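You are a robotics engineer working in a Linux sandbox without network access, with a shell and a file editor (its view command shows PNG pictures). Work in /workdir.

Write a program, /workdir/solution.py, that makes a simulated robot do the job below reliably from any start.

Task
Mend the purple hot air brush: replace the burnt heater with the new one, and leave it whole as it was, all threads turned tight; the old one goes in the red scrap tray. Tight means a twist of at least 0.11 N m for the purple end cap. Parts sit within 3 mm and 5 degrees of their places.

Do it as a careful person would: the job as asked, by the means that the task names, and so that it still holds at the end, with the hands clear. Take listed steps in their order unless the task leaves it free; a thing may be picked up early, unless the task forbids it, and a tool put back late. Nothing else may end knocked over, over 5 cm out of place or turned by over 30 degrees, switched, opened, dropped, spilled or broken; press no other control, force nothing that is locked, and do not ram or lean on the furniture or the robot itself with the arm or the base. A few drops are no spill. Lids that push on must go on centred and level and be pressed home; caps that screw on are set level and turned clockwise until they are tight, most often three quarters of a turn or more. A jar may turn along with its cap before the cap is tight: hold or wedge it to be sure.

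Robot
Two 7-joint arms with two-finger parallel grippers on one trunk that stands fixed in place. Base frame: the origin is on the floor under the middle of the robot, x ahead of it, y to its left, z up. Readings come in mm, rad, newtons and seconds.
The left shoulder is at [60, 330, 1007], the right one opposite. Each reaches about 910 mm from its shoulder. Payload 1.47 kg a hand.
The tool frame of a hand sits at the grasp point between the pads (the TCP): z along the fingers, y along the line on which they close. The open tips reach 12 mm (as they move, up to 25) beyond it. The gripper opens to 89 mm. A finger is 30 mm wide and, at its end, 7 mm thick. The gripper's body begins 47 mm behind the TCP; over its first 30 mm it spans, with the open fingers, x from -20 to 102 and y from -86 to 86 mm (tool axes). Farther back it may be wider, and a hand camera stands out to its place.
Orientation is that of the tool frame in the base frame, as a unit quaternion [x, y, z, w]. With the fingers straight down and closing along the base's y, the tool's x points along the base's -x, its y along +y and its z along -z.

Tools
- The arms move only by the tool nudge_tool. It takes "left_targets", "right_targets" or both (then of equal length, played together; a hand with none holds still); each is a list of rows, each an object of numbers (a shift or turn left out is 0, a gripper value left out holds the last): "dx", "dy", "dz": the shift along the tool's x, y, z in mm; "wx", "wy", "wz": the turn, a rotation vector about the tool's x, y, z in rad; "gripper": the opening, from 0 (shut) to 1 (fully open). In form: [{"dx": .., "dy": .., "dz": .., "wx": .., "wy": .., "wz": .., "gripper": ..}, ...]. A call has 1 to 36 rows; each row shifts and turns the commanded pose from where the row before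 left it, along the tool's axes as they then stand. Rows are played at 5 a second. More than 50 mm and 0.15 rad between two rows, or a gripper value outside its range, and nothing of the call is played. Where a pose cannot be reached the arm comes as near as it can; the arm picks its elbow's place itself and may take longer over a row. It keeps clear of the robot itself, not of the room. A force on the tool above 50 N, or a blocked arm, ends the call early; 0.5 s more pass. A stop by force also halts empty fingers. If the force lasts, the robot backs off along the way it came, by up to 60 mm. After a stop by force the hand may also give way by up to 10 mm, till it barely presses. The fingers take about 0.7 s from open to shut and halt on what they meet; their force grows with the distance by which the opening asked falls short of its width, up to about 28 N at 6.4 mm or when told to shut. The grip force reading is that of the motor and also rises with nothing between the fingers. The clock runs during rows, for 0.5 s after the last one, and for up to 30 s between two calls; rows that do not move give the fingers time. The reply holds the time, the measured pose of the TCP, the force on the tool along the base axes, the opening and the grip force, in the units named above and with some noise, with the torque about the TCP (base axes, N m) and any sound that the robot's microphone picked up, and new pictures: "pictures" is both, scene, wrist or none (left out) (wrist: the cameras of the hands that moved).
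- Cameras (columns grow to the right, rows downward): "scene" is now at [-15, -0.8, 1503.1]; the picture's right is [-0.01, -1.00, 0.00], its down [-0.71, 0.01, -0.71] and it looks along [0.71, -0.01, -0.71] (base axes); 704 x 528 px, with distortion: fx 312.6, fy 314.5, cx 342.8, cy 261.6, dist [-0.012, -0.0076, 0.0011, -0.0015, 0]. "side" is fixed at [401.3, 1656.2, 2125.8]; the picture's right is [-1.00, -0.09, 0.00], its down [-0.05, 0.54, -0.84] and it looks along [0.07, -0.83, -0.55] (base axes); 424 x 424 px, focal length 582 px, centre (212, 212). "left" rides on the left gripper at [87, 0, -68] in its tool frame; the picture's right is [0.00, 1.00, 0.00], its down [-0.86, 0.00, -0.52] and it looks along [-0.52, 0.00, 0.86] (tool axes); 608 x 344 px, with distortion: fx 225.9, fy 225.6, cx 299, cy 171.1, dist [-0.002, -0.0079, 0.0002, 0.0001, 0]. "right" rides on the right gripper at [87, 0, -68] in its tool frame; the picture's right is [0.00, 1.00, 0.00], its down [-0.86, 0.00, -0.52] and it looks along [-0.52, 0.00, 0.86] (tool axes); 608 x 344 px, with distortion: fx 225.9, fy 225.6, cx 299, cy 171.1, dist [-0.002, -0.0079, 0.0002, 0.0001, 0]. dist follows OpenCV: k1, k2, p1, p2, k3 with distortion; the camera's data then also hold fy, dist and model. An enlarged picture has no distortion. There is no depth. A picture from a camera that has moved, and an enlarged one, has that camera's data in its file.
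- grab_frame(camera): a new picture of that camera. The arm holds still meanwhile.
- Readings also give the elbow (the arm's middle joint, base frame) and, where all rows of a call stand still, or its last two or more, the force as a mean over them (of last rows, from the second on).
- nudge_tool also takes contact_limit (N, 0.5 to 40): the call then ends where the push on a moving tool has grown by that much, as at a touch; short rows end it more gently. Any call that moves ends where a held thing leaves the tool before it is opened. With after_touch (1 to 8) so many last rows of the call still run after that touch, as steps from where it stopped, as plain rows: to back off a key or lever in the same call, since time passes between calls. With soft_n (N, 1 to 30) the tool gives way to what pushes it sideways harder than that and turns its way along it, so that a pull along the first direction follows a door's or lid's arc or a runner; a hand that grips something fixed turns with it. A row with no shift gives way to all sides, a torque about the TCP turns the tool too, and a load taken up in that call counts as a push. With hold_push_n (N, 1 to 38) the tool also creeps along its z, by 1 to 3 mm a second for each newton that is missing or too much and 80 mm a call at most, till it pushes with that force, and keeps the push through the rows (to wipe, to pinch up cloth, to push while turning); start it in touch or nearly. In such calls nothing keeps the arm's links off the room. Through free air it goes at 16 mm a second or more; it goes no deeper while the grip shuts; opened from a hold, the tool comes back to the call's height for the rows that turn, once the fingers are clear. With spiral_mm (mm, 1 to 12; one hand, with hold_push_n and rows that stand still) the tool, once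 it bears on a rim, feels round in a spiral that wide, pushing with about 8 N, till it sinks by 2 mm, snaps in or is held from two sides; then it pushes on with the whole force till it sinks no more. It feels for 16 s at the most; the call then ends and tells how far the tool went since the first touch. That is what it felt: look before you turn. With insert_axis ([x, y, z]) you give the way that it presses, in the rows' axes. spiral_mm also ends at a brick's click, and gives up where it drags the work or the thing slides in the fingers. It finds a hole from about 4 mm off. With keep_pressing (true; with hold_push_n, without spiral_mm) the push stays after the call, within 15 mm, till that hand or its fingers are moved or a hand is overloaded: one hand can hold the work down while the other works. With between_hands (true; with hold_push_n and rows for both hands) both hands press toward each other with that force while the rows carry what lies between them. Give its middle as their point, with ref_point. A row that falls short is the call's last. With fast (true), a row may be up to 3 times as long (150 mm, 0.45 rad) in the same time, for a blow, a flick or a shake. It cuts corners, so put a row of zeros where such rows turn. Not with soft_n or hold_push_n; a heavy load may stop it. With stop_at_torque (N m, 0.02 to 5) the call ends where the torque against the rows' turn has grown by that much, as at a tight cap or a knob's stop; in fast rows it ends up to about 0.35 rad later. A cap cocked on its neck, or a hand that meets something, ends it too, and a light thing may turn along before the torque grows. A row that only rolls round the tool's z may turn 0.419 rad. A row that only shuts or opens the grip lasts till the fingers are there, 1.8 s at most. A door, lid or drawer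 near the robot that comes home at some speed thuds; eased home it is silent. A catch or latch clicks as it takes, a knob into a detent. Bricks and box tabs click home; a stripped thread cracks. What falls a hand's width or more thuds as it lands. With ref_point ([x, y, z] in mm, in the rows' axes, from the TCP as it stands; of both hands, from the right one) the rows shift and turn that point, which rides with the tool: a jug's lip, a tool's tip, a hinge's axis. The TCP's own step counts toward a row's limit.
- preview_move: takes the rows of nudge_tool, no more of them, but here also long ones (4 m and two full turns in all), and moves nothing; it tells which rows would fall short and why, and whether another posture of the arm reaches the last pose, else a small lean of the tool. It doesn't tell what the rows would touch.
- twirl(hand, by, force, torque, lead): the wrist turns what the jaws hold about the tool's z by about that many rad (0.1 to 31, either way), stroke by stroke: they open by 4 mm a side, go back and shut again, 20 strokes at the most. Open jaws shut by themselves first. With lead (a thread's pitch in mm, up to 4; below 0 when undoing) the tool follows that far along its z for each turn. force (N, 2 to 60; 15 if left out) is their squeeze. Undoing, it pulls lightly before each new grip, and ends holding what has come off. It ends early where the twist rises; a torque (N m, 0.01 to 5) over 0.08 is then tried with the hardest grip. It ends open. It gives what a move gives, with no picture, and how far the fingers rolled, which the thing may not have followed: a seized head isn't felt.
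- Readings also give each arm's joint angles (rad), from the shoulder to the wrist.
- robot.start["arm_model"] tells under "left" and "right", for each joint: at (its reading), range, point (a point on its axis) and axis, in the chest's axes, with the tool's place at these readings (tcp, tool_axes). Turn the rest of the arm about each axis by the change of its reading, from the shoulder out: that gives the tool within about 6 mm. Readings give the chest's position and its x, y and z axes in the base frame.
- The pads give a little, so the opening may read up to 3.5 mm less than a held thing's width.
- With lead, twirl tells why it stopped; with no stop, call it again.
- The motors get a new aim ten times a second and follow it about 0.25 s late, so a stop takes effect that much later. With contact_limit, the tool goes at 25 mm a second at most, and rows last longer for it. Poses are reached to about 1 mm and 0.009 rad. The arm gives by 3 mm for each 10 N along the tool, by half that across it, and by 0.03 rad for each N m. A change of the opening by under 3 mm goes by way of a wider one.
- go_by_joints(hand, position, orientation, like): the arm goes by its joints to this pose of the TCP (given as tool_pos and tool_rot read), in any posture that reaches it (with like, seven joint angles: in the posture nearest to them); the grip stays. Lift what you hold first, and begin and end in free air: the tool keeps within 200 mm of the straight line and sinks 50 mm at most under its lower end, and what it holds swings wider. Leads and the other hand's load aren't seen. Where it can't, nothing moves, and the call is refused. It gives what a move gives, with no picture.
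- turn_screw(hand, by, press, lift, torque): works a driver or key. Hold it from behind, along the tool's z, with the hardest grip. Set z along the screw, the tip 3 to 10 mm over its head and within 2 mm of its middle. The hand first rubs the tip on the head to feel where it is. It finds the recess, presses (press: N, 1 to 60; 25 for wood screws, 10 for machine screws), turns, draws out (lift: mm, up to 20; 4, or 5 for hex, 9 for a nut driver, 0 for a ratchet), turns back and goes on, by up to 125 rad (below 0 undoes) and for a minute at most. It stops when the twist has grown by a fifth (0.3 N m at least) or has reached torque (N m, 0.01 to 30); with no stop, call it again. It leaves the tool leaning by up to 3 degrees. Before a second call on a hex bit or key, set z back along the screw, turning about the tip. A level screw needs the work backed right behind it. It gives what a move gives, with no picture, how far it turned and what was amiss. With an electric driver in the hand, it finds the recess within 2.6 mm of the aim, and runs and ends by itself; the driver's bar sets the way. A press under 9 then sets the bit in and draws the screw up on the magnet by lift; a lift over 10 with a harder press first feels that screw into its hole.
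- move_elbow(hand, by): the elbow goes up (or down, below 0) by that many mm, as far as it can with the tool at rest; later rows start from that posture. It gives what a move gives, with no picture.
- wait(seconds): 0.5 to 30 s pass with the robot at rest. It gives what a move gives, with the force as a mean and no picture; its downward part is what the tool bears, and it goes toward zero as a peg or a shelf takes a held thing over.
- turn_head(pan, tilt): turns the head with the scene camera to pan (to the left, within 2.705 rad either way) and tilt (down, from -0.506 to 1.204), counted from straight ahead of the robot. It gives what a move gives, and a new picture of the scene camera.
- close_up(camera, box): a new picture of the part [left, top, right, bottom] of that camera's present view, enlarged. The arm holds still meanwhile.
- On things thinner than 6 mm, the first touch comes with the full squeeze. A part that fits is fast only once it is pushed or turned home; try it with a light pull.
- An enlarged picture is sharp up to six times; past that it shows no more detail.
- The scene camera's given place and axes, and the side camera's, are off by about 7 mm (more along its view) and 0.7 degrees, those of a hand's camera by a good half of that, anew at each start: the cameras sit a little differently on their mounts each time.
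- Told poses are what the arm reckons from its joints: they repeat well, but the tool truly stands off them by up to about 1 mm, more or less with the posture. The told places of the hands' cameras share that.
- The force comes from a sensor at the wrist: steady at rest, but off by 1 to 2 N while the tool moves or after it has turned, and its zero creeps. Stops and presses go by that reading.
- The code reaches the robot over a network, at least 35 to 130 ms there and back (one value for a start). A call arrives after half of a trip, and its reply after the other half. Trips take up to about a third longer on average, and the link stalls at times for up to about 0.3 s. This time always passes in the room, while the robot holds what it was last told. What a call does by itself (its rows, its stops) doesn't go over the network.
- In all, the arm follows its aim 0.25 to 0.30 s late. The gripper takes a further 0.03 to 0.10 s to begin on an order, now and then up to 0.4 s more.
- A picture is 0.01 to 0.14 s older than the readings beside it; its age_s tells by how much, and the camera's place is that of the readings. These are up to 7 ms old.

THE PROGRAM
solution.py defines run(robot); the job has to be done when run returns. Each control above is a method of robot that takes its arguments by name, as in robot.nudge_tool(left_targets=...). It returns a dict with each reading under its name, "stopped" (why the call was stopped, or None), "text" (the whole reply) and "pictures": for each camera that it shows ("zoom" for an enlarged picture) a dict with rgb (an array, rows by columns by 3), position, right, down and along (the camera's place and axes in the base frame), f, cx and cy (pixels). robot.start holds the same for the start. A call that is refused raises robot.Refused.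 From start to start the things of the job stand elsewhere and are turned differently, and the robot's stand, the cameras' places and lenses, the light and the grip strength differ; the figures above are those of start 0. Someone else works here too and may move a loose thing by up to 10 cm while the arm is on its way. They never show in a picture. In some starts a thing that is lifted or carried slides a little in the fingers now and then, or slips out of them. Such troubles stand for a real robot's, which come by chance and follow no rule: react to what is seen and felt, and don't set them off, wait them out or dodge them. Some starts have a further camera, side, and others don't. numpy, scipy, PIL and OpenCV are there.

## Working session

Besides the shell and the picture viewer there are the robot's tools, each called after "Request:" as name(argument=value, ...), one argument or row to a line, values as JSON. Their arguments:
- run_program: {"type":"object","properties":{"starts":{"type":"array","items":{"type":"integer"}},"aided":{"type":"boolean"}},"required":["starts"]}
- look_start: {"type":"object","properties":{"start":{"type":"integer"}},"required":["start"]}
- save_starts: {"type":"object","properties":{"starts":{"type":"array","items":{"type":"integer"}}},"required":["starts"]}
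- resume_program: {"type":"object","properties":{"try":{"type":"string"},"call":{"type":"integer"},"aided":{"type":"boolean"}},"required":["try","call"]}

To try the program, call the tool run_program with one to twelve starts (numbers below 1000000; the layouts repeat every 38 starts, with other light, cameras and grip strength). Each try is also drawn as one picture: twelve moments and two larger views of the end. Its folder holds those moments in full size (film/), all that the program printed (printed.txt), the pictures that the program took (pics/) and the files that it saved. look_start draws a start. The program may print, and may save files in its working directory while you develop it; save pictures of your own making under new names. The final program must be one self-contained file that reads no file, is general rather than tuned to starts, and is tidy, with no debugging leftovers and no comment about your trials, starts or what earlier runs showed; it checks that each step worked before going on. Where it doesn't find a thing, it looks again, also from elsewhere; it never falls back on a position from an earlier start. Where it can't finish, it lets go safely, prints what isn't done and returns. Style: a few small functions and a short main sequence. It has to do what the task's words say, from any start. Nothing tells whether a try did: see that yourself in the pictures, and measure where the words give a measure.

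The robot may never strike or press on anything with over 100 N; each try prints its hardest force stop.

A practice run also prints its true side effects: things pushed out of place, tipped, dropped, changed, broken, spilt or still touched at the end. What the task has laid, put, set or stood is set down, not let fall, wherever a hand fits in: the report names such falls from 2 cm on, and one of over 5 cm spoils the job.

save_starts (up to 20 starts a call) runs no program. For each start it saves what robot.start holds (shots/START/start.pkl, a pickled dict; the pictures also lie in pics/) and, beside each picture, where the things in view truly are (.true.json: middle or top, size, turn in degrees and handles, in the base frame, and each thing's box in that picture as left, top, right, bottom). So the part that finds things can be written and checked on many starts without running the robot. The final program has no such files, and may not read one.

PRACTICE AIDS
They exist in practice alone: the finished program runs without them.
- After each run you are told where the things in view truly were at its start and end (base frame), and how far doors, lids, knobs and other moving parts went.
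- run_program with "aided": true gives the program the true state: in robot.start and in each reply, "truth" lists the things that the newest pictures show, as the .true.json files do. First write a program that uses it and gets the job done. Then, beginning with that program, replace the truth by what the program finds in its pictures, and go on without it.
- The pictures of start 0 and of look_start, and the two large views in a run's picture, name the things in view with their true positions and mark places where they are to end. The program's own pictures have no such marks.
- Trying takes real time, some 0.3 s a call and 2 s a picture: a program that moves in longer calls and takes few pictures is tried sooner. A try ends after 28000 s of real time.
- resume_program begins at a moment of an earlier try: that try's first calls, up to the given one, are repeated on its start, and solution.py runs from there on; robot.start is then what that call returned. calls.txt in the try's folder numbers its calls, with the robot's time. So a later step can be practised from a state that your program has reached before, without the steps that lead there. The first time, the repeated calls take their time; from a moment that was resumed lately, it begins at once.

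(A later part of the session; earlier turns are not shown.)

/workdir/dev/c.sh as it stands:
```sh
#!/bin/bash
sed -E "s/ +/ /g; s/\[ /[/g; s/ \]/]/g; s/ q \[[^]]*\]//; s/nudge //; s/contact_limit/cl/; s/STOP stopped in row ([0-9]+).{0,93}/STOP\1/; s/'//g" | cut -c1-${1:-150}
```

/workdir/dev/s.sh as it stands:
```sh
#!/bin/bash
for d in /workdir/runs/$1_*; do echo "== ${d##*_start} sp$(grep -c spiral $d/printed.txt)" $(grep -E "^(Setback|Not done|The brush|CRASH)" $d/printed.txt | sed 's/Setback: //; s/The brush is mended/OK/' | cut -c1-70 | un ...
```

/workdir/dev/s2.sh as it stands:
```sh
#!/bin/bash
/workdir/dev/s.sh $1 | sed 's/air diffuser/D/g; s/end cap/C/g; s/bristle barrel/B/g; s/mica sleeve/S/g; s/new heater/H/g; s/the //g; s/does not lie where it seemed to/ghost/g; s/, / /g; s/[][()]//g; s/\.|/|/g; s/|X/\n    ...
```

```bash
cd /workdir; dev/s2.sh 036; cat runs/036_start20/printed.txt | dev/c.sh 220 | head -150
```

```text
== 20 sp0 B slipped out of fingers|B cannot be stood up|B ghost|7 no hand can get at fallen B|Not done: take off B; take off D; take|
== 21 sp0 C slipped out of fingers|B slipped out of fingers|OK|
== 22 sp0 OK|
== 23 sp0 OK|
== 24 sp0 D slipped out of fingers|OK|
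== 25 sp0 OK|
== 26 sp0 OK|
== 27 sp1 C is not where it should be|OK|
== 456 sp0 OK|
== 457 sp0 OK|
== 458 sp1 B slipped out of fingers|OK|
== 460 sp0 OK|
 m[3.3] l go_by n0 [319.8 430.7 1119.8 0.1 9.9] F [-0.1 0.2 -0.9] Tz 0.01 w 88.9 
 m[4.0] l n1 {cl: 15} [320.6 429.3 1120. -0.1 9.9] F [0.3 0.2 0.] Tz 0.0 w 88.9 
 m[7.2] r go_by n0 [320. -429.9 1119.9 0. 10.1] F [0.9 2. 1.2] Tz -0.04 w 88.9 
 m[8.0] r n1 {cl: 15} [320.2 -429.9 1120. -0. 9.8] F [-0.1 0. 0.1] Tz 0.0 w 88.9 
S[8.0] survey []
 f0 end cap s[1] k2 [508.6 -4.1 974.] d [5.6 -1.1 0.] lean 0.0 s 0.36 
 m[10.4] r n1 [320.2 -429.9 1120. -0. 9.8] F [0.1 0.1 0.1] Tz 0.0 w 80.1 
 m[13.5] r n12 [508.7 -3.6 1065.9 35.7 34.9] F [-0.6 -0.3 0.] Tz -0.01 w 80.1 
 f1 end cap r[3] k3 [521.6 -13.2 974.2] d [13. -9.1 0.2] lean 0.0 s 0.42 
 m[15.4] r n1 [508.8 -3.8 1065.5 35.5 35.1] F [-0.1 -0.1 -0.1] Tz 0.0 w 80.1 
 m[16.3] r n1 [521.5 -12.8 1046.5 34.7 35.1] F [0.1 -0.2 -0.4] Tz 0.01 w 80.1 
 m[19.8] r n14 [521.3 -13.1 1050.7 -55.5 -0.] F [0. -0.2 -0.1] Tz 0.0 w 80.1 
 m[23.0] r n13 [521.7 -13.5 1050.5 34.6 0.3] F [-0.1 0. 0.1] Tz 0.0 w 80.1 
 m[26.3] r n13 [521.3 -13.1 1050.4 124.6 0.1] F [0. -0.8 -0.4] Tz 0.0 w 80.1 
 f2 end cap r[4] k3 [521.2 -12.9 974.] d [-0.4 0.2 -0.] lean 0.0 s 0.41 
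 f3 end cap r[5] k3 [516.5 -11.2 974.5] d [-5.1 1.9 0.5] lean 0.0 s 0.48 
 f4 end cap r[6] k3 [520.8 -12.8 974.4] d [-0.8 0.3 0.4] lean 0.0 s 0.48 
 f5 end cap r[7] k3 [522.3 -8.1 974.5] d [0.7 5.1 0.5] lean 0.0 s 0.42 
 r calibrate (right, array([519.5, -9.7, 974.1]), array([-3. , -0.7, -0.1, 0.4, 1.1, -2.]))
 m[28.4] l n1 [320.5 429.4 1120. -0. 9.9] F [0.1 0.3 0.2] Tz 0.02 w 80.1 
 m[32.5] r n18 [318. -429.3 1121.3 -0.1 10.] F [0.1 0.1 0.1] Tz 0.0 w 80.1 
 m[33.3] r n1 [320.3 -429.5 1120.2 -0.1 10.] F [-0.1 0.3 -0.1] Tz -0.01 w 80.1 
 m[34.9] r go_by n0 [320.1 -429.9 1120.3 -0.2 10.] F [-0.1 0.3 0.1] Tz 0.0 w 80.1 
 m[35.7] r n1 {cl: 15} [320. -429.9 1120.3 0.4 10.1] F [-0.1 -0.2 0.1] Tz 0.0 w 80.1 
 m[39.6] l n13 [519.8 -10. 1047.6 -36.8 35.2] F [-0.3 0.4 0.2] Tz -0.01 w 80.1 
 m[43.9] l n14 [519.4 -9.5 1049.6 -126.6 0.1] F [-0.3 0.1 0.6] Tz -0.01 w 80.1 
 m[47.1] l n13 [519.2 -9.7 1050.1 -36.4 0.] F [-0.5 0.3 0.1] Tz 0.01 w 80.1 
 m[50.3] l n13 [518.9 -9.9 1050.1 53.7 -0.1] F [-0.4 0. 0.5] Tz 0.01 w 80.1 
 f6 end cap l[8] k3 [516.2 -12.7 977.4] d [-3.2 -3. 3.3] lean 0.0 s 0.35 
 f7 end cap l[9] k3 [516.8 -8.6 976.6] d [-2.7 1.1 2.5] lean 0.0 s 0.43 
 f8 end cap l[10] k3 [517.5 -13.8 976.9] d [-1.9 -4.1 2.8] lean 0.0 s 0.44 
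 f9 end cap l[11] k3 [523. -13. 977.2] d [3.6 -3.3 3.1] lean 0.0 s 0.43 
 r calibrate (left, array([519.8, -10.8, 974.]), array([-3.6, -1.1, 2.7, -1.3, 0.8, 1.]))
 m[54.4] l n13 [319.9 429.5 1119.9 -0.2 10.] F [-0.1 -0.5 -0.1] Tz 0.02 w 80.1 
 m[55.8] l go_by n0 [320.4 430. 1120. -0.1 10.] F [0.2 0.5 0.] Tz -0.01 w 80.1 
 m[56.5] l n1 {cl: 15} [319.5 430.3 1119.8 0. 10.] F [-0.1 -0.2 0.] Tz 0.01 w 80.1 
 f10 end cap s[12] k3 [524.4 -3.2 959.1] d [4.9 6.5 -15.] lean 0.0 s 0.46 
 r calibrate (scene, array([519.4, -9.7, 974.1]), array([1.6, -3.1, -0.2, -4.1, -2. , -1.2]))
S[56.5] search [new heater]
 m[59.5] r n1 [320. -429.9 1120.3 0.4 10.1] F [0.1 -0.1 -0.3] Tz 0.0 w 80.1 
 m[61.7] r n8 [398.4 -129.2 1054.1 0.4 34.7] F [0.7 -0.7 0.1] Tz 0.05 w 80.1 
 f11 new heater r[15] k2 [455.1 -60. 762.] d [-0.3 -0.3 0.] lean 0.0 s 0.62 
 f12 new heater r[16] k2 [455.1 -60. 762.] d [-0.3 -2.3 0.] lean 0.0 s 0.62 
 m[64.6] r n8 [319.6 -430. 1119.5 0.1 10.4] F [0.2 -0.3 -0.2] Tz 0.0 w 80.1 
 m[65.4] r go_by n0 [319.8 -430.2 1119.6 0.1 10.] F [-0.1 -0.2 0.] Tz 0.0 w 80.1 
 m[66.1] r n1 {cl: 15} [320.2 -429.1 1120.6 0.1 10.] F [0. 0. -0.1] Tz 0.0 w 80.1 
S[66.1] take_off [end cap]
S[66.1] unscrew_cap []
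 m[67.2] r n1 [320.2 -429.2 1120.5 0.1 10.] F [0.1 -0.1 0.] Tz 0.01 w 49.9 
 m[70.4] r n12 [520.8 -10. 1050.1 34.8 10.2] F [-0.1 -0.5 0.1] Tz 0.01 w 49.9 
 m[73.2] r n11 {cl: 6} [520.5 -10.5 1009.5 34.8 -0.1] F [-0.2 -0.3 0.2] Tz 0.0 w 49.9 
 f13 end cap r[18] k3 [520. -9.1 974.4] d [0.5 0.6 -2.2] lean 0.0 s 0.57 
 m[75.3] r n7 {fast: True} [520.1 -9.8 1005.4 -100.3 -0.2] F [-0.3 -0.8 -0.3] Tz 0.0 w 49.9 
 m[77.0] r n1 [520.5 -9.7 1005.7 -100.1 -0.2] F [-1.7 -0.3 0.] Tz 0.01 w 34.1 
 m[80.4] r n14 {fast: True} [519.9 -9.7 1006.4 169.9 -0.] F [-1.1 -2. 1.7] Tz 0.01 w 34.1 
 m[82.3] r n10 {cl: 6} [519.9 -9.8 1006.6 169.7 -0.] F [-0.2 -0.2 -1.2] Tz 0.02 w 34.1 STOP7l 
 r lift False
 m[83.2] r n1 [519.9 -9.8 1006.7 169.7 0.] F [-0.1 0. 0.] Tz 0.0 w 49.9 
 f14 end cap r[19] k3 [519.2 -9.8 975.4] d [-0.3 -0.1 1.] lean 0.0 s 0.54 
 m[86.7] r n14 {fast: True} [520.9 -10. 1005.7 -100.3 0.1] F [0.7 0.8 0.6] Tz 0.02 w 49.9 
 m[87.9] r n1 [520. -9.6 1005.4 -100. 0.1] F [0.2 1.3 1.1] Tz 0.0 w 34.1 
 m[91.3] r n14 {fast: True} [520.3 -9.6 1006.6 170.1 0.2] F [-0.3 0. 2.3] Tz 0.01 w 34.1 
 m[93.2] r n10 {cl: 6} [520.2 -9.7 1006.8 170. 0.2] F [-0.2 -0.3 -1.3] Tz 0.01 w 34.1 STOP7l 
 r lift False
 m[94.2] r n1 [520.3 -9.7 1007. 170. 0.2] F [0.1 0.1 0.1] Tz 0.0 w 49.9 
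 f15 end cap r[20] k3 [519.5 -9.7 976.7] d [-0. 0. 1.3] lean 0.0 s 0.54 
 m[97.7] r n14 {fast: True} [520. -10.4 1006.6 -100.3 -0.] F [0.3 0.9 0.7] Tz 0.01 w 49.9 
 m[98.8] r n1 [519.8 -10.1 1006.7 -100.1 -0.] F [0.1 1. 1.] Tz 0.02 w 34.1 
 m[102.2] r n14 {fast: True} [519.4 -9.7 1007.6 170.1 -0.] F [-1.5 -0.1 1.9] Tz 0.02 w 34.1 
 m[104.1] r n10 {cl: 6} [519.7 -10.1 1007.8 169.8 0.1] F [-0.5 -0.1 0.] Tz 0.01 w 34.1 STOP7l 
 r lift False
 m[105.1] r n1 [519.7 -10. 1007.9 169.8 -0.] F [-0.2 0. 0.2] Tz 0.01 w 49.9 
 f16 end cap r[21] k3 [519.4 -10.5 978.] d [-0. -0.7 1.3] lean 0.0 s 0.55 
 m[108.6] r n14 {fast: True} [519.8 -10.2 1008.2 -100. -0.2] F [0.4 1.3 0.9] Tz 0.01 w 49.9 
 m[109.8] r n1 [519.7 -10. 1008.5 -99.8 -0.2] F [0.8 1.1 1.1] Tz 0.01 w 34.1 
 m[113.1] r n14 {fast: True} [519.3 -9.8 1009.2 170.4 -0.2] F [0. -0.3 2.8] Tz -0.01 w 34.1 
 m[115.2] r n10 {cl: 6} [519.2 -10. 1009.4 170.2 -0.2] F [-0.1 -0.2 -1.2] Tz 0.01 w 34.1 STOP8l 
 r lift False
 m[116.3] r n1 [519.2 -10. 1009.5 170.2 -0.2] F [0. -0.1 0.] Tz 0.0 w 49.9 
 f17 end cap r[22] k3 [518.5 -9.7 979.1] d [-0.9 0. 1.1] lean 0.0 s 0.55 
 m[119.8] r n14 {fast: True} [519.6 -10.6 1009.6 -100.2 -0.] F [0.5 1.1 1.] Tz 0.0 w 49.9 
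 m[120.8] r n1 [519.5 -10.3 1009.7 -100.3 -0.] F [0.1 1.3 0.8] Tz 0.01 w 34.1 
 m[124.2] r n14 {fast: True} [519.3 -9.9 1009.9 169.9 0.1] F [-0.2 0.2 0.] Tz 0.0 w 34.1 
 m[126.7] r n10 {cl: 6} [519.2 -10.3 1017.5 169.7 0.1] F [0. 0.2 -0.1] Tz -0.01 w 34.1 
 m[127.5] r n1 {cl: 6} [519.3 -10.2 1020.6 169.7 0.1] F [-0.2 0.2 -0.3] Tz 0.01 w 34.1 
 r lift True
S[127.5] set_down []
 m[128.3] r n1 [519. -9.7 1032.3 169.6 0.1] F [-0.2 0. -0.1] Tz 0.0 w 34.1 
 m[130.9] r n3 [520.8 -56. 1034. 156.2 4.] F [0.1 0.4 0.] Tz 0.01 w 34.1 
 m[135.1] r n18 [567.5 -157.2 897.8 34.9 0.3] F [0.5 1.6 1.1] Tz 0.02 w 34.1 
 f18 end cap r[23] k2 [566.9 -156.8 867.2] d [-0.3 0.6 -0.] lean 0.0 s 0.50 
 f19 end cap r[23] k4 [567.3 -156.7 867.7] d [0.1 0.8 3.1] lean 0.1 s 0.50 
 m[136.0] r n1 [565.9 -157. 897.5 35. 0.2] F [0.7 1.7 1.1] Tz 0.01 w 34.1 
 m[141.6] r n25 {cl: 5} [565.8 -157.3 800.2 35. 0.2] F [0. 0. -0.3] Tz 0.0 w 34.1 
 m[143.6] r n17 {cl: 3.5} [566. -157.1 792.3 35. 0.2] F [0. 0. 0.1] Tz 0.0 w 34.1 STOP7l 
 m[144.9] r n1 [566.1 -157.1 792.3 35. -0.1] F [0. -0.1 0.] Tz 0.0 w 49.9 
 m[146.9] r n7 [567.2 -157.5 894.6 35. -0.] F [0.1 -0.4 -0.3] Tz 0.0 w 49.9 
 f20 end cap r[24] k2 [565.2 -157.1 762.] d [-0.3 0.6 0.] lean 0.0 s 0.39 
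 m[151.0] r n7 [454.7 -282.9 1090.5 -11.9 1.5] F [0.1 0. 0.4] Tz -0.01 w 49.9 
 m[152.9] r n6 [320.8 -429.7 1120.9 0.1 10.] F [0.4 -0.1 0.] Tz 0.0 w 49.9 
 m[153.7] r go_by n0 [319.7 -430.4 1119.9 0.1 9.9] F [0.2 -0.2 0.1] Tz 0.0 w 49.9 
 m[154.4] r n1 {cl: 15} [319.9 -429.4 1120.1 -0. 10.1] F [-0.2 -0.1 0.] Tz 0.01 w 49.9 
S[154.4] take_off [bristle barrel]
 m[155.5] r n1 [319.9 -429.4 1120.1 -0. 10.1] F [0. 0. 0.] Tz 0.0 w 80.1 
 m[158.8] r n12 [520.3 -9.7 1047.8 -25.3 -0.2] F [0.1 0. 0.4] Tz 0.0 w 80.1 
 m[163.0] r n18 [520.2 -9.9 1047.6 94.8 -0.1] F [-0.3 -0.8 -0.2] Tz 0.0 w 80.1 
 f21 rods thread r[26, 27] k3 [519.5 -9.9 976.8] d [0. -0.2 0.7] lean 0.0 s 0.65 
 r choose_grasp (right, array([519.5, -9.9, 956.8, 34.9, 20.]))
 m[164.4] r n1 [520.2 -9.8 1047.6 94.6 -0.1] F [-0.5 -0.5 -0.2] Tz 0.0 w 63.2 
 m[167.0] r n10 [520.6 -10.3 1033.3 34.9 20.] F [0.2 -0.3 -0.1] Tz 0.03 w 63.2 
 m[171.3] r n19 {cl: 6} [519.9 -10.1 957.9 35. 20.] F [-0.1 0.1 -0.1] Tz 0.0 w 63.2 
 m[172.8] r n1 [520. -10.1 958. 35. 20.] F [-0.2 0. 0.3] Tz -0.01 w 48.1 
 m[174.4] r n5 {cl: 12} [519.1 -10.3 965.4 35. 20.] F [0.2 0. -0.7] Tz 0.01 w 48.1 
 m[179.4] r n22 {cl: 12} [519.6 -10.5 1073.5 35. 20.] F [0. -0.1 -0.5] Tz 0.0 w 48.1 
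 r lift True
S[179.4] set_down []
 m[180.4] r n2 [519.5 -10.6 1088.4 35. 20.] F [0.1 0.1 -0.9] Tz -0.01 w 48.1 
 m[182.9] r n2 [556.7 -58.4 1065.5 27.5 17.5] F [-0.1 0.5 -0.2] Tz -0.02 w 48.1 
 m[185.2] r n9 [609.8 -233.5 949.5 -35.1 20.2] F [-0.2 0.4 0.6] Tz 0.0 w 47.3 [heard: thud]
 f22 bristle barrel r[28] k2 [606.2 -233.3 868.3] d [-3.4 0.3 -0.] lean 0.0 s 0.15 
 f23 bristle barrel r[28] k4 [613.5 -236.8 871.3] d [3.8 -3.1 20.9] lean 2.6 s 0.16 
 m[186.4] r n1 [610.5 -234. 947.4 -35. 20.1] F [-0.2 0.1 0.3] Tz 0.0 w 0.0 STOP1
 m[187.6] r n1 [610.5 -234. 947.6 -35. 20.1] F [-0.4 0. 0.4] Tz 0.02 w 63.2 
Setback: the bristle barrel slipped out of the fingers.
 m[191.0] r n5 [468.4 -240.2 1068.4 -25.7 19.2] F [-0.2 0.1 0.] Tz -0.01 w 63.2 
 m[192.9] r n7 [319.3 -430.2 1119.8 0.1 10.2] F [-0.1 0. 0.1] Tz 0.0 w 63.2 
 m[193.7] r go_by n0 [319.7 -429.8 1120. 0. 10.] F [0.2 0. 0.2] Tz -0.01 w 63.2 
 m[194.5] r n1 {cl: 15} [319.7 -429.8 1120. 0. 10.] F [0. -0.1 0.1] Tz 0.0 w 63.2 
S[194.5] take_off [bristle barrel]
S[194.5] search [bristle barrel]
 m[195.6] r n1 [320.6 -430.1 1120. 0. 10.] F [-0.1 0. 0.] Tz 0.0 w 80.1 
 m[199.2] r n15 [400.7 139.4 1056.9 3.8 34.9] F [0.4 -0.3 0.1] Tz 0.0 w 80.1 
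 m[200.5] r n1 [400.2 139.9 1055.9 3.9 35.1] F [-0.4 -0.1 0.] Tz 0.01 w 80.1 
 m[202.2] r n5 [339.7 -10.6 1056.5 -1.1 35.2] F [0. -0.1 0.3] Tz -0.01 w 80.1 
 m[203.5] r n1 [339.6 -10.3 1056.9 -1.3 35.3] F [-0.3 0. 0.2] Tz -0.02 w 80.1 
 m[205.8] r n8 [500. 220. 1056.6 1.3 34.8] F [-0.3 0. -0.1] Tz 0.0 w 80.1 
 m[207.0] r n1 [499.7 220. 1056.6 1.4 34.8] F [-0.3 -0.2 0.] Tz 0.02 w 80.1 
 m[209.6] r n10 [399.5 -129.9 1056.4 0.8 35.] F [-0.4 0. -0.4] Tz -0.02 w 80.1 
 f24 bristle barrel r[34] k2 [395.4 -199.5 762.] d [-0.1 0.2 0.] lean 0.0 s 0.10 
 f25 bristle barrel r[34] k2 [393.2 -202.5 750.] d [-0.9 -0.3 0.] lean 0.0 s 0.11 
 f26 bristle barrel r[35] k2 [395.5 -227.4 762.] d [0. -1.7 0.] lean 0.0 s 0.07 
 f27 bristle barrel r[35] k2 [393.3 -232.2 750.] d [-0.9 -3.1 0.] lean 0.0 s 0.07 
 m[211.2] r n1 [399.7 -130. 1056.5 0.8 34.9] F [0. -0.2 -0.1] Tz 0.02 w 80.1 
 m[213.2] r n7 [520.2 -9.7 1049.1 -25.4 -0.1] F [-0.2 0.3 0.1] Tz -0.01 w 80.1 
 m[217.4] r n18 [520. -10.2 1048.7 94.9 0.1] F [-0.4 -0.5 -0.2] Tz 0.0 w 80.1 
 f28 rods thread r[36, 37] k3 [519.5 -10. 977.1] d [0.1 -0.1 -1.7] lean 0.0 s 0.56 
 f29 bristle barrel r[36, 37] k3 [519.7 -9.9 879.] d [0.1 0.1 -4.1] lean 0.0 s 0.14 
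S[217.4] search [bristle barrel]
 m[218.5] r n1 [520. -10.3 1048.9 94.9 0.1] F [-0.5 -0.8 -0.3] Tz 0.0 w 80.1 
 m[222.0] r n14 [399.6 139.9 1056.6 4. 35.2] F [-0.5 0. 0.3] Tz 0.0 w 80.1 
```

```bash
cd /workdir; sed -n 1,380p dev/main.py
```

```text
"""Replace the burnt heater of a hot air brush that stands in its holder on a green mat.

Heater, mica sleeve, air diffuser and bristle barrel are threaded on a rod and held by the end cap.
Lengths are in mm and angles in degrees. A part's place is its foot, the middle of its lower end.
A hand's pose is (x, y, z, heading, tilt): the fingers point down and lean by tilt toward the
heading, which is the side of the hand that carries the camera.
"""
import itertools
import re
from contextlib import suppress
from dataclasses import dataclass, replace
from functools import cache, partial

import cv2
import numpy as np
from scipy import ndimage
from scipy.interpolate import NearestNDInterpolator
from scipy.optimize import least_squares, minimize
from scipy.spatial.transform import Rotation

EX, EY, UP = np.eye(3)
RISE, TURN = np.eye(5)[2:4]
RANDOM = np.random.default_rng(0)

TABLE, MAT, TRAY_FLOOR, TRAY_RIM, THREAD = 750, 762, 766, 792, 974  # heights over the floor
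CRUISE = MAT + 105  # what travels sideways stays above this, and so above any part on the mat
PITCH = 0.8     # of the cap's thread
TIGHT = 0.16    # N m on the cap, with a margin over the 0.11 asked for
MARGIN = 20     # that a travelling hand keeps from things
SLACK = 16      # by which the fingers open wider than a part
EYE = 87, 0, -68  # of a hand's camera, in the tool's frame
GIVE = 0.7      # mm by which the arm yields to a newton
LOOKOUTS = (-120, -120, 80), (-120, 150, 80), (-180, 0, 80), (-20, 230, 80)  # to search from, counted from the rod
SURE = 1.45     # how much better than usual a part must match where its place was not known

# Colours as the least and greatest hue, saturation and value; hues run from -40 to 320.
MAT_RGB = 88, 120, 105  # in neutral light
GREEN = (115, 0.14, 0.2), (195, 1, 1)
RED = (-20, 0.42, 0.2), (13, 1, 1)
PURPLE = (230, 0.14, 0.12), (305, 1, 1)
ORANGE = (10, 0.52, 0.25), (42, 1, 1)
TAN = (25, 0.12, 0.1), (90, 0.5, 1)
WHITE = (-40, 0, 0.4), (320, 0.22, 1)
GREY = (-40, 0, 0.15), (320, 0.2, 2)
DARK = (-40, 0, 0), (320, 1, 0.38)


class Setback(Exception):
    """A step did not work; it may be tried again."""


class Stuck(Setback):
    """A hand cannot get to its goal from where it is."""


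def require(condition, complaint, kind=Setback):
    if not condition:
        raise kind(complaint)


def cheapest(options, complaint):
    """What follows the least cost among tuples that begin with one."""
    cost, *choice = min(options, key=lambda option: option[0], default=[np.inf])
    require(cost < np.inf, complaint)
    return choice


@dataclass(eq=False)
class Part:
    """A round part; heights count from its foot."""
    name: str
    profile: list       # (height, radius) along its outside
    rims: list          # (height, radius) of the circles that show as edges
    colour: tuple
    match: float        # least edge match at which it counts as seen
    width: float = 0    # between the fingers
    depth: float = 3    # of the tool's point under its top, when it is held
    seat: float = 0     # its foot on the brush, over the lower end of the rod's thread
    ignored: float = -1  # edges below this height are not fitted

    @property
    def length(self):
        return self.profile[-1][0]

    @property
    def radius(self):
        return max(self.width / 2, self.profile[0][1])

    @property
    def taper(self):
        return (self.profile[-2][1] - self.profile[0][1]) / self.length

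    @property
    def squat(self):
        return self.length < self.width


CAP = Part("end cap", [(0, 17.1), (18, 17.1), (25, 14.1)],
           [(0, 3.15), (0, 17.1), (19, 16.7), (25, 14.1)], PURPLE, 0.22, width=34, seat=2.5)
BARREL = Part("bristle barrel", [(0, 17.55), (100, 17.55)],
              [(0, 17.55), (100, 17.55), (100, 3.15)], DARK, 0.19, width=47, depth=20, seat=-100)
DIFFUSER = Part("air diffuser", [(0, 13.05), (9, 13.05), (15, 10.2)],
                [(0, 3.15), (0, 13.05), (9, 13.05), (15, 10.2), (15, 3.15)], ORANGE, 0.29, width=26, seat=-20)
SLEEVE = Part("mica sleeve", [(0, 12.45), (76, 12.45)],
              [(0, 12.45), (76, 12.45), (76, 11.05)], TAN, 0.26, width=24, seat=-96)
HEATER = Part("new heater", [(0, 13.35), (4, 13.35), (4.1, 9.2), (66, 9.2), (76, 5.5)],
              [(0, 13.35), (4, 13.35), (76, 5.5), (76, 3.15)], WHITE, 0.26, width=19, seat=-100)
BURNT = replace(HEATER, name="burnt heater", colour=DARK)
TIP = Part("rod's thread", [(0.7, 2.45), (7, 2.45), (8, 1.45)], [(0.7, 2.45), (7, 2.45)], WHITE, 0.28)
# How parts look when they lie. The shiny barrel then mirrors the room instead of the mat, and shows a dark ring.
LYING = {CAP: replace(CAP, match=0.18), DIFFUSER: replace(DIFFUSER, match=0.2),
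         BARREL: replace(BARREL, match=0.21, colour=GREY, rims=BARREL.rims + [(97, 17.55)])}


# Seeing

def unit(vectors):
    return vectors / np.linalg.norm(vectors, axis=-1, keepdims=True)


def square_to(axes, vectors):
    """The directions at right angles to the axes that come nearest to the vectors."""
    return unit(np.cross(axes, np.cross(vectors, axes)))


def grid(low, high, step, height):
    """Level points between two corners, in rows along x and columns along y."""
    x, y = np.mgrid[low[0]:high[0]:step, low[1]:high[1]:step]
    return np.dstack([x, y, np.full(x.shape, float(height))])


class View:
    """A picture with its camera."""

    def __init__(self, picture, mount_error):
        told = np.array([picture[key] for key in ("right", "down", "along")])
        self.eye = picture["position"] + mount_error[:3] @ told
        self.axes = Rotation.from_rotvec(mount_error[3:]).as_matrix() @ told
        self.picture, self.rgb, self.f = picture, picture["rgb"], picture["f"]
        self.size, self.gain = np.array(self.rgb.shape[1::-1]), 1

    def project(self, points):
        local = (points - self.eye) @ self.axes.T
        return (self.picture["cx"], self.picture["cy"]) + self.f * local[..., :2] / np.maximum(local[..., 2:], 1)

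    def covers(self, points):
        pixels = self.project(points)
        return ((pixels > 0) & (pixels < self.size)).all(-1)

    def sample(self, image, points):
        """An image's values at a two-dimensional array of points."""
        return cv2.remap(image, self.project(points).astype(np.float32), None, cv2.INTER_LINEAR)

    def balanced(self, brush):
        """This view, with its colours corrected by the mat around the brush."""
        cells = grid(brush - (60, 200, 0), brush + (150, 200, 0), 6, MAT)
        self.gain = MAT_RGB / np.median(self.sample(self.rgb, cells)[self.covers(cells)], axis=0)
        return self

    def mask(self, colour):
        hsv = cv2.cvtColor(np.float32(cv2.blur(self.rgb, (3, 3)) / 255 * self.gain), cv2.COLOR_RGB2HSV)
        hsv[..., 0] = (hsv[..., 0] + 40) % 360 - 40
        return ((hsv >= colour[0]) & (hsv <= colour[1])).all(2).astype(np.float32)

    def edges(self, point, blur):
        """The products gx gx, gx gy and gy gy of the colour gradients, blurred by so many mm at the point."""
        blur = max(0.8, blur * self.f / np.linalg.norm(point - self.eye))
        image = cv2.GaussianBlur(np.log(self.rgb.astype(np.float32) + 25), None, blur)
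        gx, gy = (cv2.Sobel(image, -1, *order, scale=0.31 * blur) for order in ((1, 0), (0, 1)))
        return np.dstack([(gx * gx).sum(2), (gx * gy).sum(2), (gy * gy).sum(2)])


def outline(part, foot, axis, view):
    """Points on the part's visible edges, and the edges' directions."""
    side = np.cross(axis, view.eye - foot + 1e-3)
    distance, side = np.linalg.norm(side), unit(side)
    front = np.cross(side, axis)
    points, tangents = [], []
    for height, radius in part.rims:
        angle = np.linspace(0, 2 * np.pi, int(24 + 2 * radius), endpoint=False)[:, None]
        points.append(foot + height * axis + radius * (np.cos(angle) * front + np.sin(angle) * side))
        tangents.append(np.cos(angle) * side - np.sin(angle) * front)
    for (low, radius), (high, upper) in zip(part.profile, part.profile[1:]):
        if radius == upper and distance > 2 * radius:
            heights = np.linspace(low, high, int(4 + (high - low) / 5))[:, None]
            cos = radius / distance
            for sin in np.sqrt(1 - cos ** 2) * np.array([-1, 1]):
                points.append(foot + heights * axis + radius * (cos * front + sin * side))
                tangents.append(np.tile(axis, (len(heights), 1)))
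    points, tangents = np.vstack(points), np.vstack(tangents)
    sight = points - foot + np.geomspace(1, 110, 40)[:, None, None] * unit(view.eye - points)
    solid = np.interp(sight @ axis, *np.transpose(part.profile), left=0, right=0)
    shown = (np.linalg.norm(np.cross(sight, axis), axis=-1) > solid - 0.2).all(0)
    shown &= (points - foot) @ axis > part.ignored
    return points[shown], tangents[shown]


def edge_match(part, foot, axis, view, edges, hinge=EY):
    """A function that rates changes of the part's pose (a shift, and a lean in rad about its top) from 0 to 1."""
    points, tangents = outline(part, foot, axis, view)
    tx, ty = unit(view.project(points + 0.1 * tangents) - view.project(points)).T
    normals = np.stack([ty * ty, -2 * tx * ty, tx * tx], 1)
    swing = np.cross(hinge, points - foot - part.length * axis)

    def rate(changes):
        g = view.sample(edges, points + changes[:, None, :3] + changes[:, None, 3:] * swing)
        across = np.abs((g * normals).sum(-1))
        edge = np.maximum(0, np.sqrt(across) - 1.5 * np.sqrt(np.abs(g[..., 0] + g[..., 2] - across)))
        return (edge / (edge + 0.15)).mean(1)
    return rate


def shift(direction, step, span):
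    """A freedom for fit: one step as a change of pose, and how many to try either way."""
    return [*(step * direction), 0], int(span / step)


def lean(part, step, span):
    """A freedom for fit that swings the part's foot."""
    return [0, 0, 0, step / part.length], int(span / step)


def fit(part, foot, axis, views, freedoms, hinge=EY):
    """Fit the part's edges to the views; gives its foot, its axis and the match."""
    steps = np.array([step for step, _ in freedoms], float)
    trials = np.array(list(itertools.product(*(range(-n, n + 1) for _, n in freedoms))))
    for blur in (0.5, 0.3, 0.15):
        top = foot + part.length * axis
        rates = [edge_match(part, foot, axis, view, view.edges(top, blur), hinge) for view in views]

        def match(counts):
            return np.mean([rate(counts @ steps) for rate in rates], axis=0)
        scores = np.concatenate([match(chunk) for chunk in np.array_split(trials, len(trials) // 2000 + 1)])
        simplex = trials[scores.argmax()] + 0.5 * np.eye(len(steps) + 1, len(steps), -1)
        best = minimize(lambda counts: -match(counts[None])[0], simplex[0], method="Nelder-Mead",
                        options=dict(initial_simplex=simplex, xatol=0.02, fatol=1e-4))
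        change = best.x @ steps
        axis = Rotation.from_rotvec(hinge * change[3]).apply(axis)
        foot, trials = top + change[:3] - part.length * axis, np.zeros((1, len(steps)))
    return foot, axis, -best.fun


def see(part, foot, views, spread, rise=0):
    """The foot of the upright part, within spread sideways and rise in height of a guess, or None."""
    freedoms = [shift(EX, 1, spread), shift(EY, 1, spread)]
    if rise:
        freedoms.append(shift(UP, 1 if len(views) > 1 else 3, rise))
    foot, _, match = fit(part, foot, UP, views, freedoms)
    return foot if match > part.match else None


def fit_loose(part, foot, axis, views, mat):
    """Fit the part either way round, on the mat or the table before it; two views also tell if it lies aslant."""
    middles, axes = [foot + part.length / 2 * axis], [UP, -UP] if part.squat else [UP]
    freedoms = [shift(EX, 1, 6), shift(EY, 1, 6)]
    if abs(axis[2]) < 0.9:
        slopes = (0, -0.15, 0.15, -0.3, 0.3) if len(views) > 1 else (0,)
        axes = [unit(axis * (way, way, 0) + (part.taper + slope) * UP) for way in (1, -1) for slope in slopes]
        freedoms = [shift(axis, 2, 14), shift(np.cross(UP, axis), 1.5, 14), lean(part, 2, 10)]
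    if len(views) > 1:
        freedoms.append(shift(UP, 3, 15))
    elif middles[0][0] < mat[0, 0]:
        ray = middles[0] - views[0].eye
        middles.append(middles[0] + (TABLE - MAT) * ray / ray[2])
    return max((fit(part, middle - part.length / 2 * axis, axis, views, freedoms, UP)
                for middle, axis in itertools.product(middles, axes)), key=lambda found: found[2])


def scan(part, axes, view, low, high):
    """Feet, axes and scores where a wide view looks like the part between two corners, the likeliest first."""
    edges, mask, found = view.edges(low, 0.5), view.mask(part.colour), []
    changes = np.array([(x, y, 0, 0) for x in range(-20, 20, 2) for y in range(-20, 20, 2)], float)
    probes = np.array([(along, aside) for aside in (-0.25, 0.25, -0.9, 0.9) for along in (0.2, 0.4, 0.6, 0.8, 0.95)])
    for axis in axes:
        for tile in grid(low, high + 20, 40, MAT + (1 - axis[2]) * part.width / 2).reshape(-1, 3):
            points = tile + probes @ (part.length * axis, part.width * unit(np.cross(axis, view.eye - tile)))
            inside, beside = view.sample(mask, points + changes[:, None, :3]).reshape(len(changes), 2, -1).mean(2).T
            if inside.max() > 0.35 and view.covers(points).all():
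                scores = (inside > 0.35) * (edge_match(part, tile, axis, view, edges)(changes) + (inside - beside) / 4)
                found.append((tile + changes[scores.argmax(), :3], axis, scores.max()))
    return sorted((guess for guess in found if guess[2] > 0.4), key=lambda guess: -guess[2])


class Camera:
    def __init__(self, robot, name):
        self.robot, self.name = robot, name
        self.told = robot.start["pictures"][name]
        self.mount_error = np.zeros(6)

    def look(self, points, margin):
        """A close-up of the points, with so many mm around them."""
        view, points = View(self.told, self.mount_error), np.reshape(points, (-1, 3))
        pixels = view.project(points)
        extent = np.ptp(pixels, axis=0) + 2 * margin * view.f / np.linalg.norm(points - view.eye, axis=1).min()
        size = view.size * np.clip((extent / view.size).max(), 1 / 6, 1)
        corner = np.clip((pixels.min(0) + pixels.max(0) - size) / 2, 0, view.size - size)
        reply = self.robot.close_up(camera=self.name, box=[int(edge) for edge in (*corner, *(corner + size))])
        return View(reply["pictures"]["zoom"], self.mount_error)

    def look_at(self, part, foot, spread, axis=UP):
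        return self.look([foot, foot + part.length * axis], part.width / 2 + spread)

    def find(self, part, foot, spread, rise=0):
        return see(part, foot, [self.look_at(part, foot, spread + 4)], spread, rise)

    def calibrate(self, views, cap, doubt, spread=20):
        """Learn how the camera sits on its mount from views of the cap, known to within doubt; gives its foot."""
        feet = [see(CAP, cap, [view], spread, 12) for view in views]
        seen = [(view.picture, view.axes @ (foot + 15 * UP - view.eye))
                for view, foot in zip(views, feet) if foot is not None]
        require(len(seen) > 0.7 * len(views), f"the {self.name} camera does not see the end cap")

        def misfit(guess):
            terms = [(guess[:3] - cap) / (doubt, doubt, 0.3), guess[3:6] / 4, guess[6:] / 0.007]
            for picture, middle in seen:
                view, ray = View(picture, guess[3:]), unit(middle)
                error = view.axes @ (guess[:3] + 15 * UP - view.eye) - middle
                terms += [np.cross(error, ray) / 0.3, [error @ ray * 135 ** 2 / (middle @ middle)]]
            return np.concatenate(terms)
        best = least_squares(misfit, np.r_[cap, self.mount_error], loss="soft_l1", f_scale=2).x
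        self.mount_error = best[3:]
        return best[:3]


# Moving

def attitude(poses):
    """The tool's axes at one pose or several."""
    heading, tilt = poses[..., 3], poses[..., 4]
    return Rotation.from_euler("xyz", np.stack([180 + 0 * tilt, -tilt, heading], -1), degrees=True).as_matrix()


def fingertips(tilt):
    """How far the tilted fingers reach below the tool's point."""
    return 25 * np.cos(np.radians(tilt)) + 15 * np.sin(np.radians(abs(tilt)))


def grasp_pose(part, foot, heading, tilt, back=0):
    """Where a hand holds the part by its upper end, with the fingertips above its foot, or so much farther back."""
    pose = np.r_[foot + max(part.length - part.depth, fingertips(tilt) + 3) * UP, heading, tilt]
    return pose - np.r_[back * attitude(pose)[:, 2], 0, 0]


def righting_grips(part, foot, axis):
    """Poses that hold a fallen part, each with a tilt to put it down at: the same, or one that raises its top."""
    inverted, yaw = axis[2] < -0.9, np.degrees(np.arctan2(axis[1], axis[0]))
    table = foot[2] + part.length * min(axis[2] - part.taper, 0) - (0 if inverted else part.radius)
    for turn, tilt in itertools.product(range(-360, 361, 20 if inverted else 180), (-30, -20, 0, 20, 40, 55, 62)):
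        pose = np.r_[foot[:2], table + fingertips(tilt) + 2, yaw + turn, tilt]
        lower, upper = (pose + np.r_[height * axis[:2] - 14 * attitude(pose)[:2, 2], 0, 0, 0]
                        for height in (part.length / 4, max(part.length - 32, part.length / 2)))
        yield from ((lower, tilt), (upper, tilt))
        if not 0 <= tilt <= 40 and (inverted or (turn % 360 == 0) == (tilt < 0)):
            yield upper, tilt - 90 * np.sign(tilt)


class Hand:
    POSTURE = [1.1, 0.5, -1.1, 1.5, 0.5, 1.3, 0.0]  # joint angles in rad

    def __init__(self, robot, side):
        self.robot, self.side = robot, side
        self.sign = 1 if side == "left" else -1
        self.shoulder = np.array([60, 330 * self.sign, 1007])
        self.home = np.array([320, 430 * self.sign, 1120, 0, 10.0])
        self.camera = Camera(robot, side)
        self.load = self.hold = None  # the part in the fingers; its foot and axis in the tool's frame
        self.latched = False          # whether the load was heard to snap into a catch, and not to pop out again
        self.origin = self.aim = self.tool(robot.start)
        self.read(robot.start)

    def tool(self, reply):
        return np.array(reply[self.side + "_tool_pos"]), Rotation.from_quat(reply[self.side + "_tool_rot"]).as_matrix()

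    def read(self, reply):
        self.position, self.axes = self.tool(reply)
        self.width = reply[self.side + "_gripper_width"]
        self.force = np.array(reply[self.side + "_contact_force"])
        self.twist = reply[self.side + "_torque"][2]
        self.roll = self.sign * np.degrees(reply[self.side + "_joint angles"][6])
        for sound in re.findall("heard:.*(snap|pop)", reply["text"]):
```

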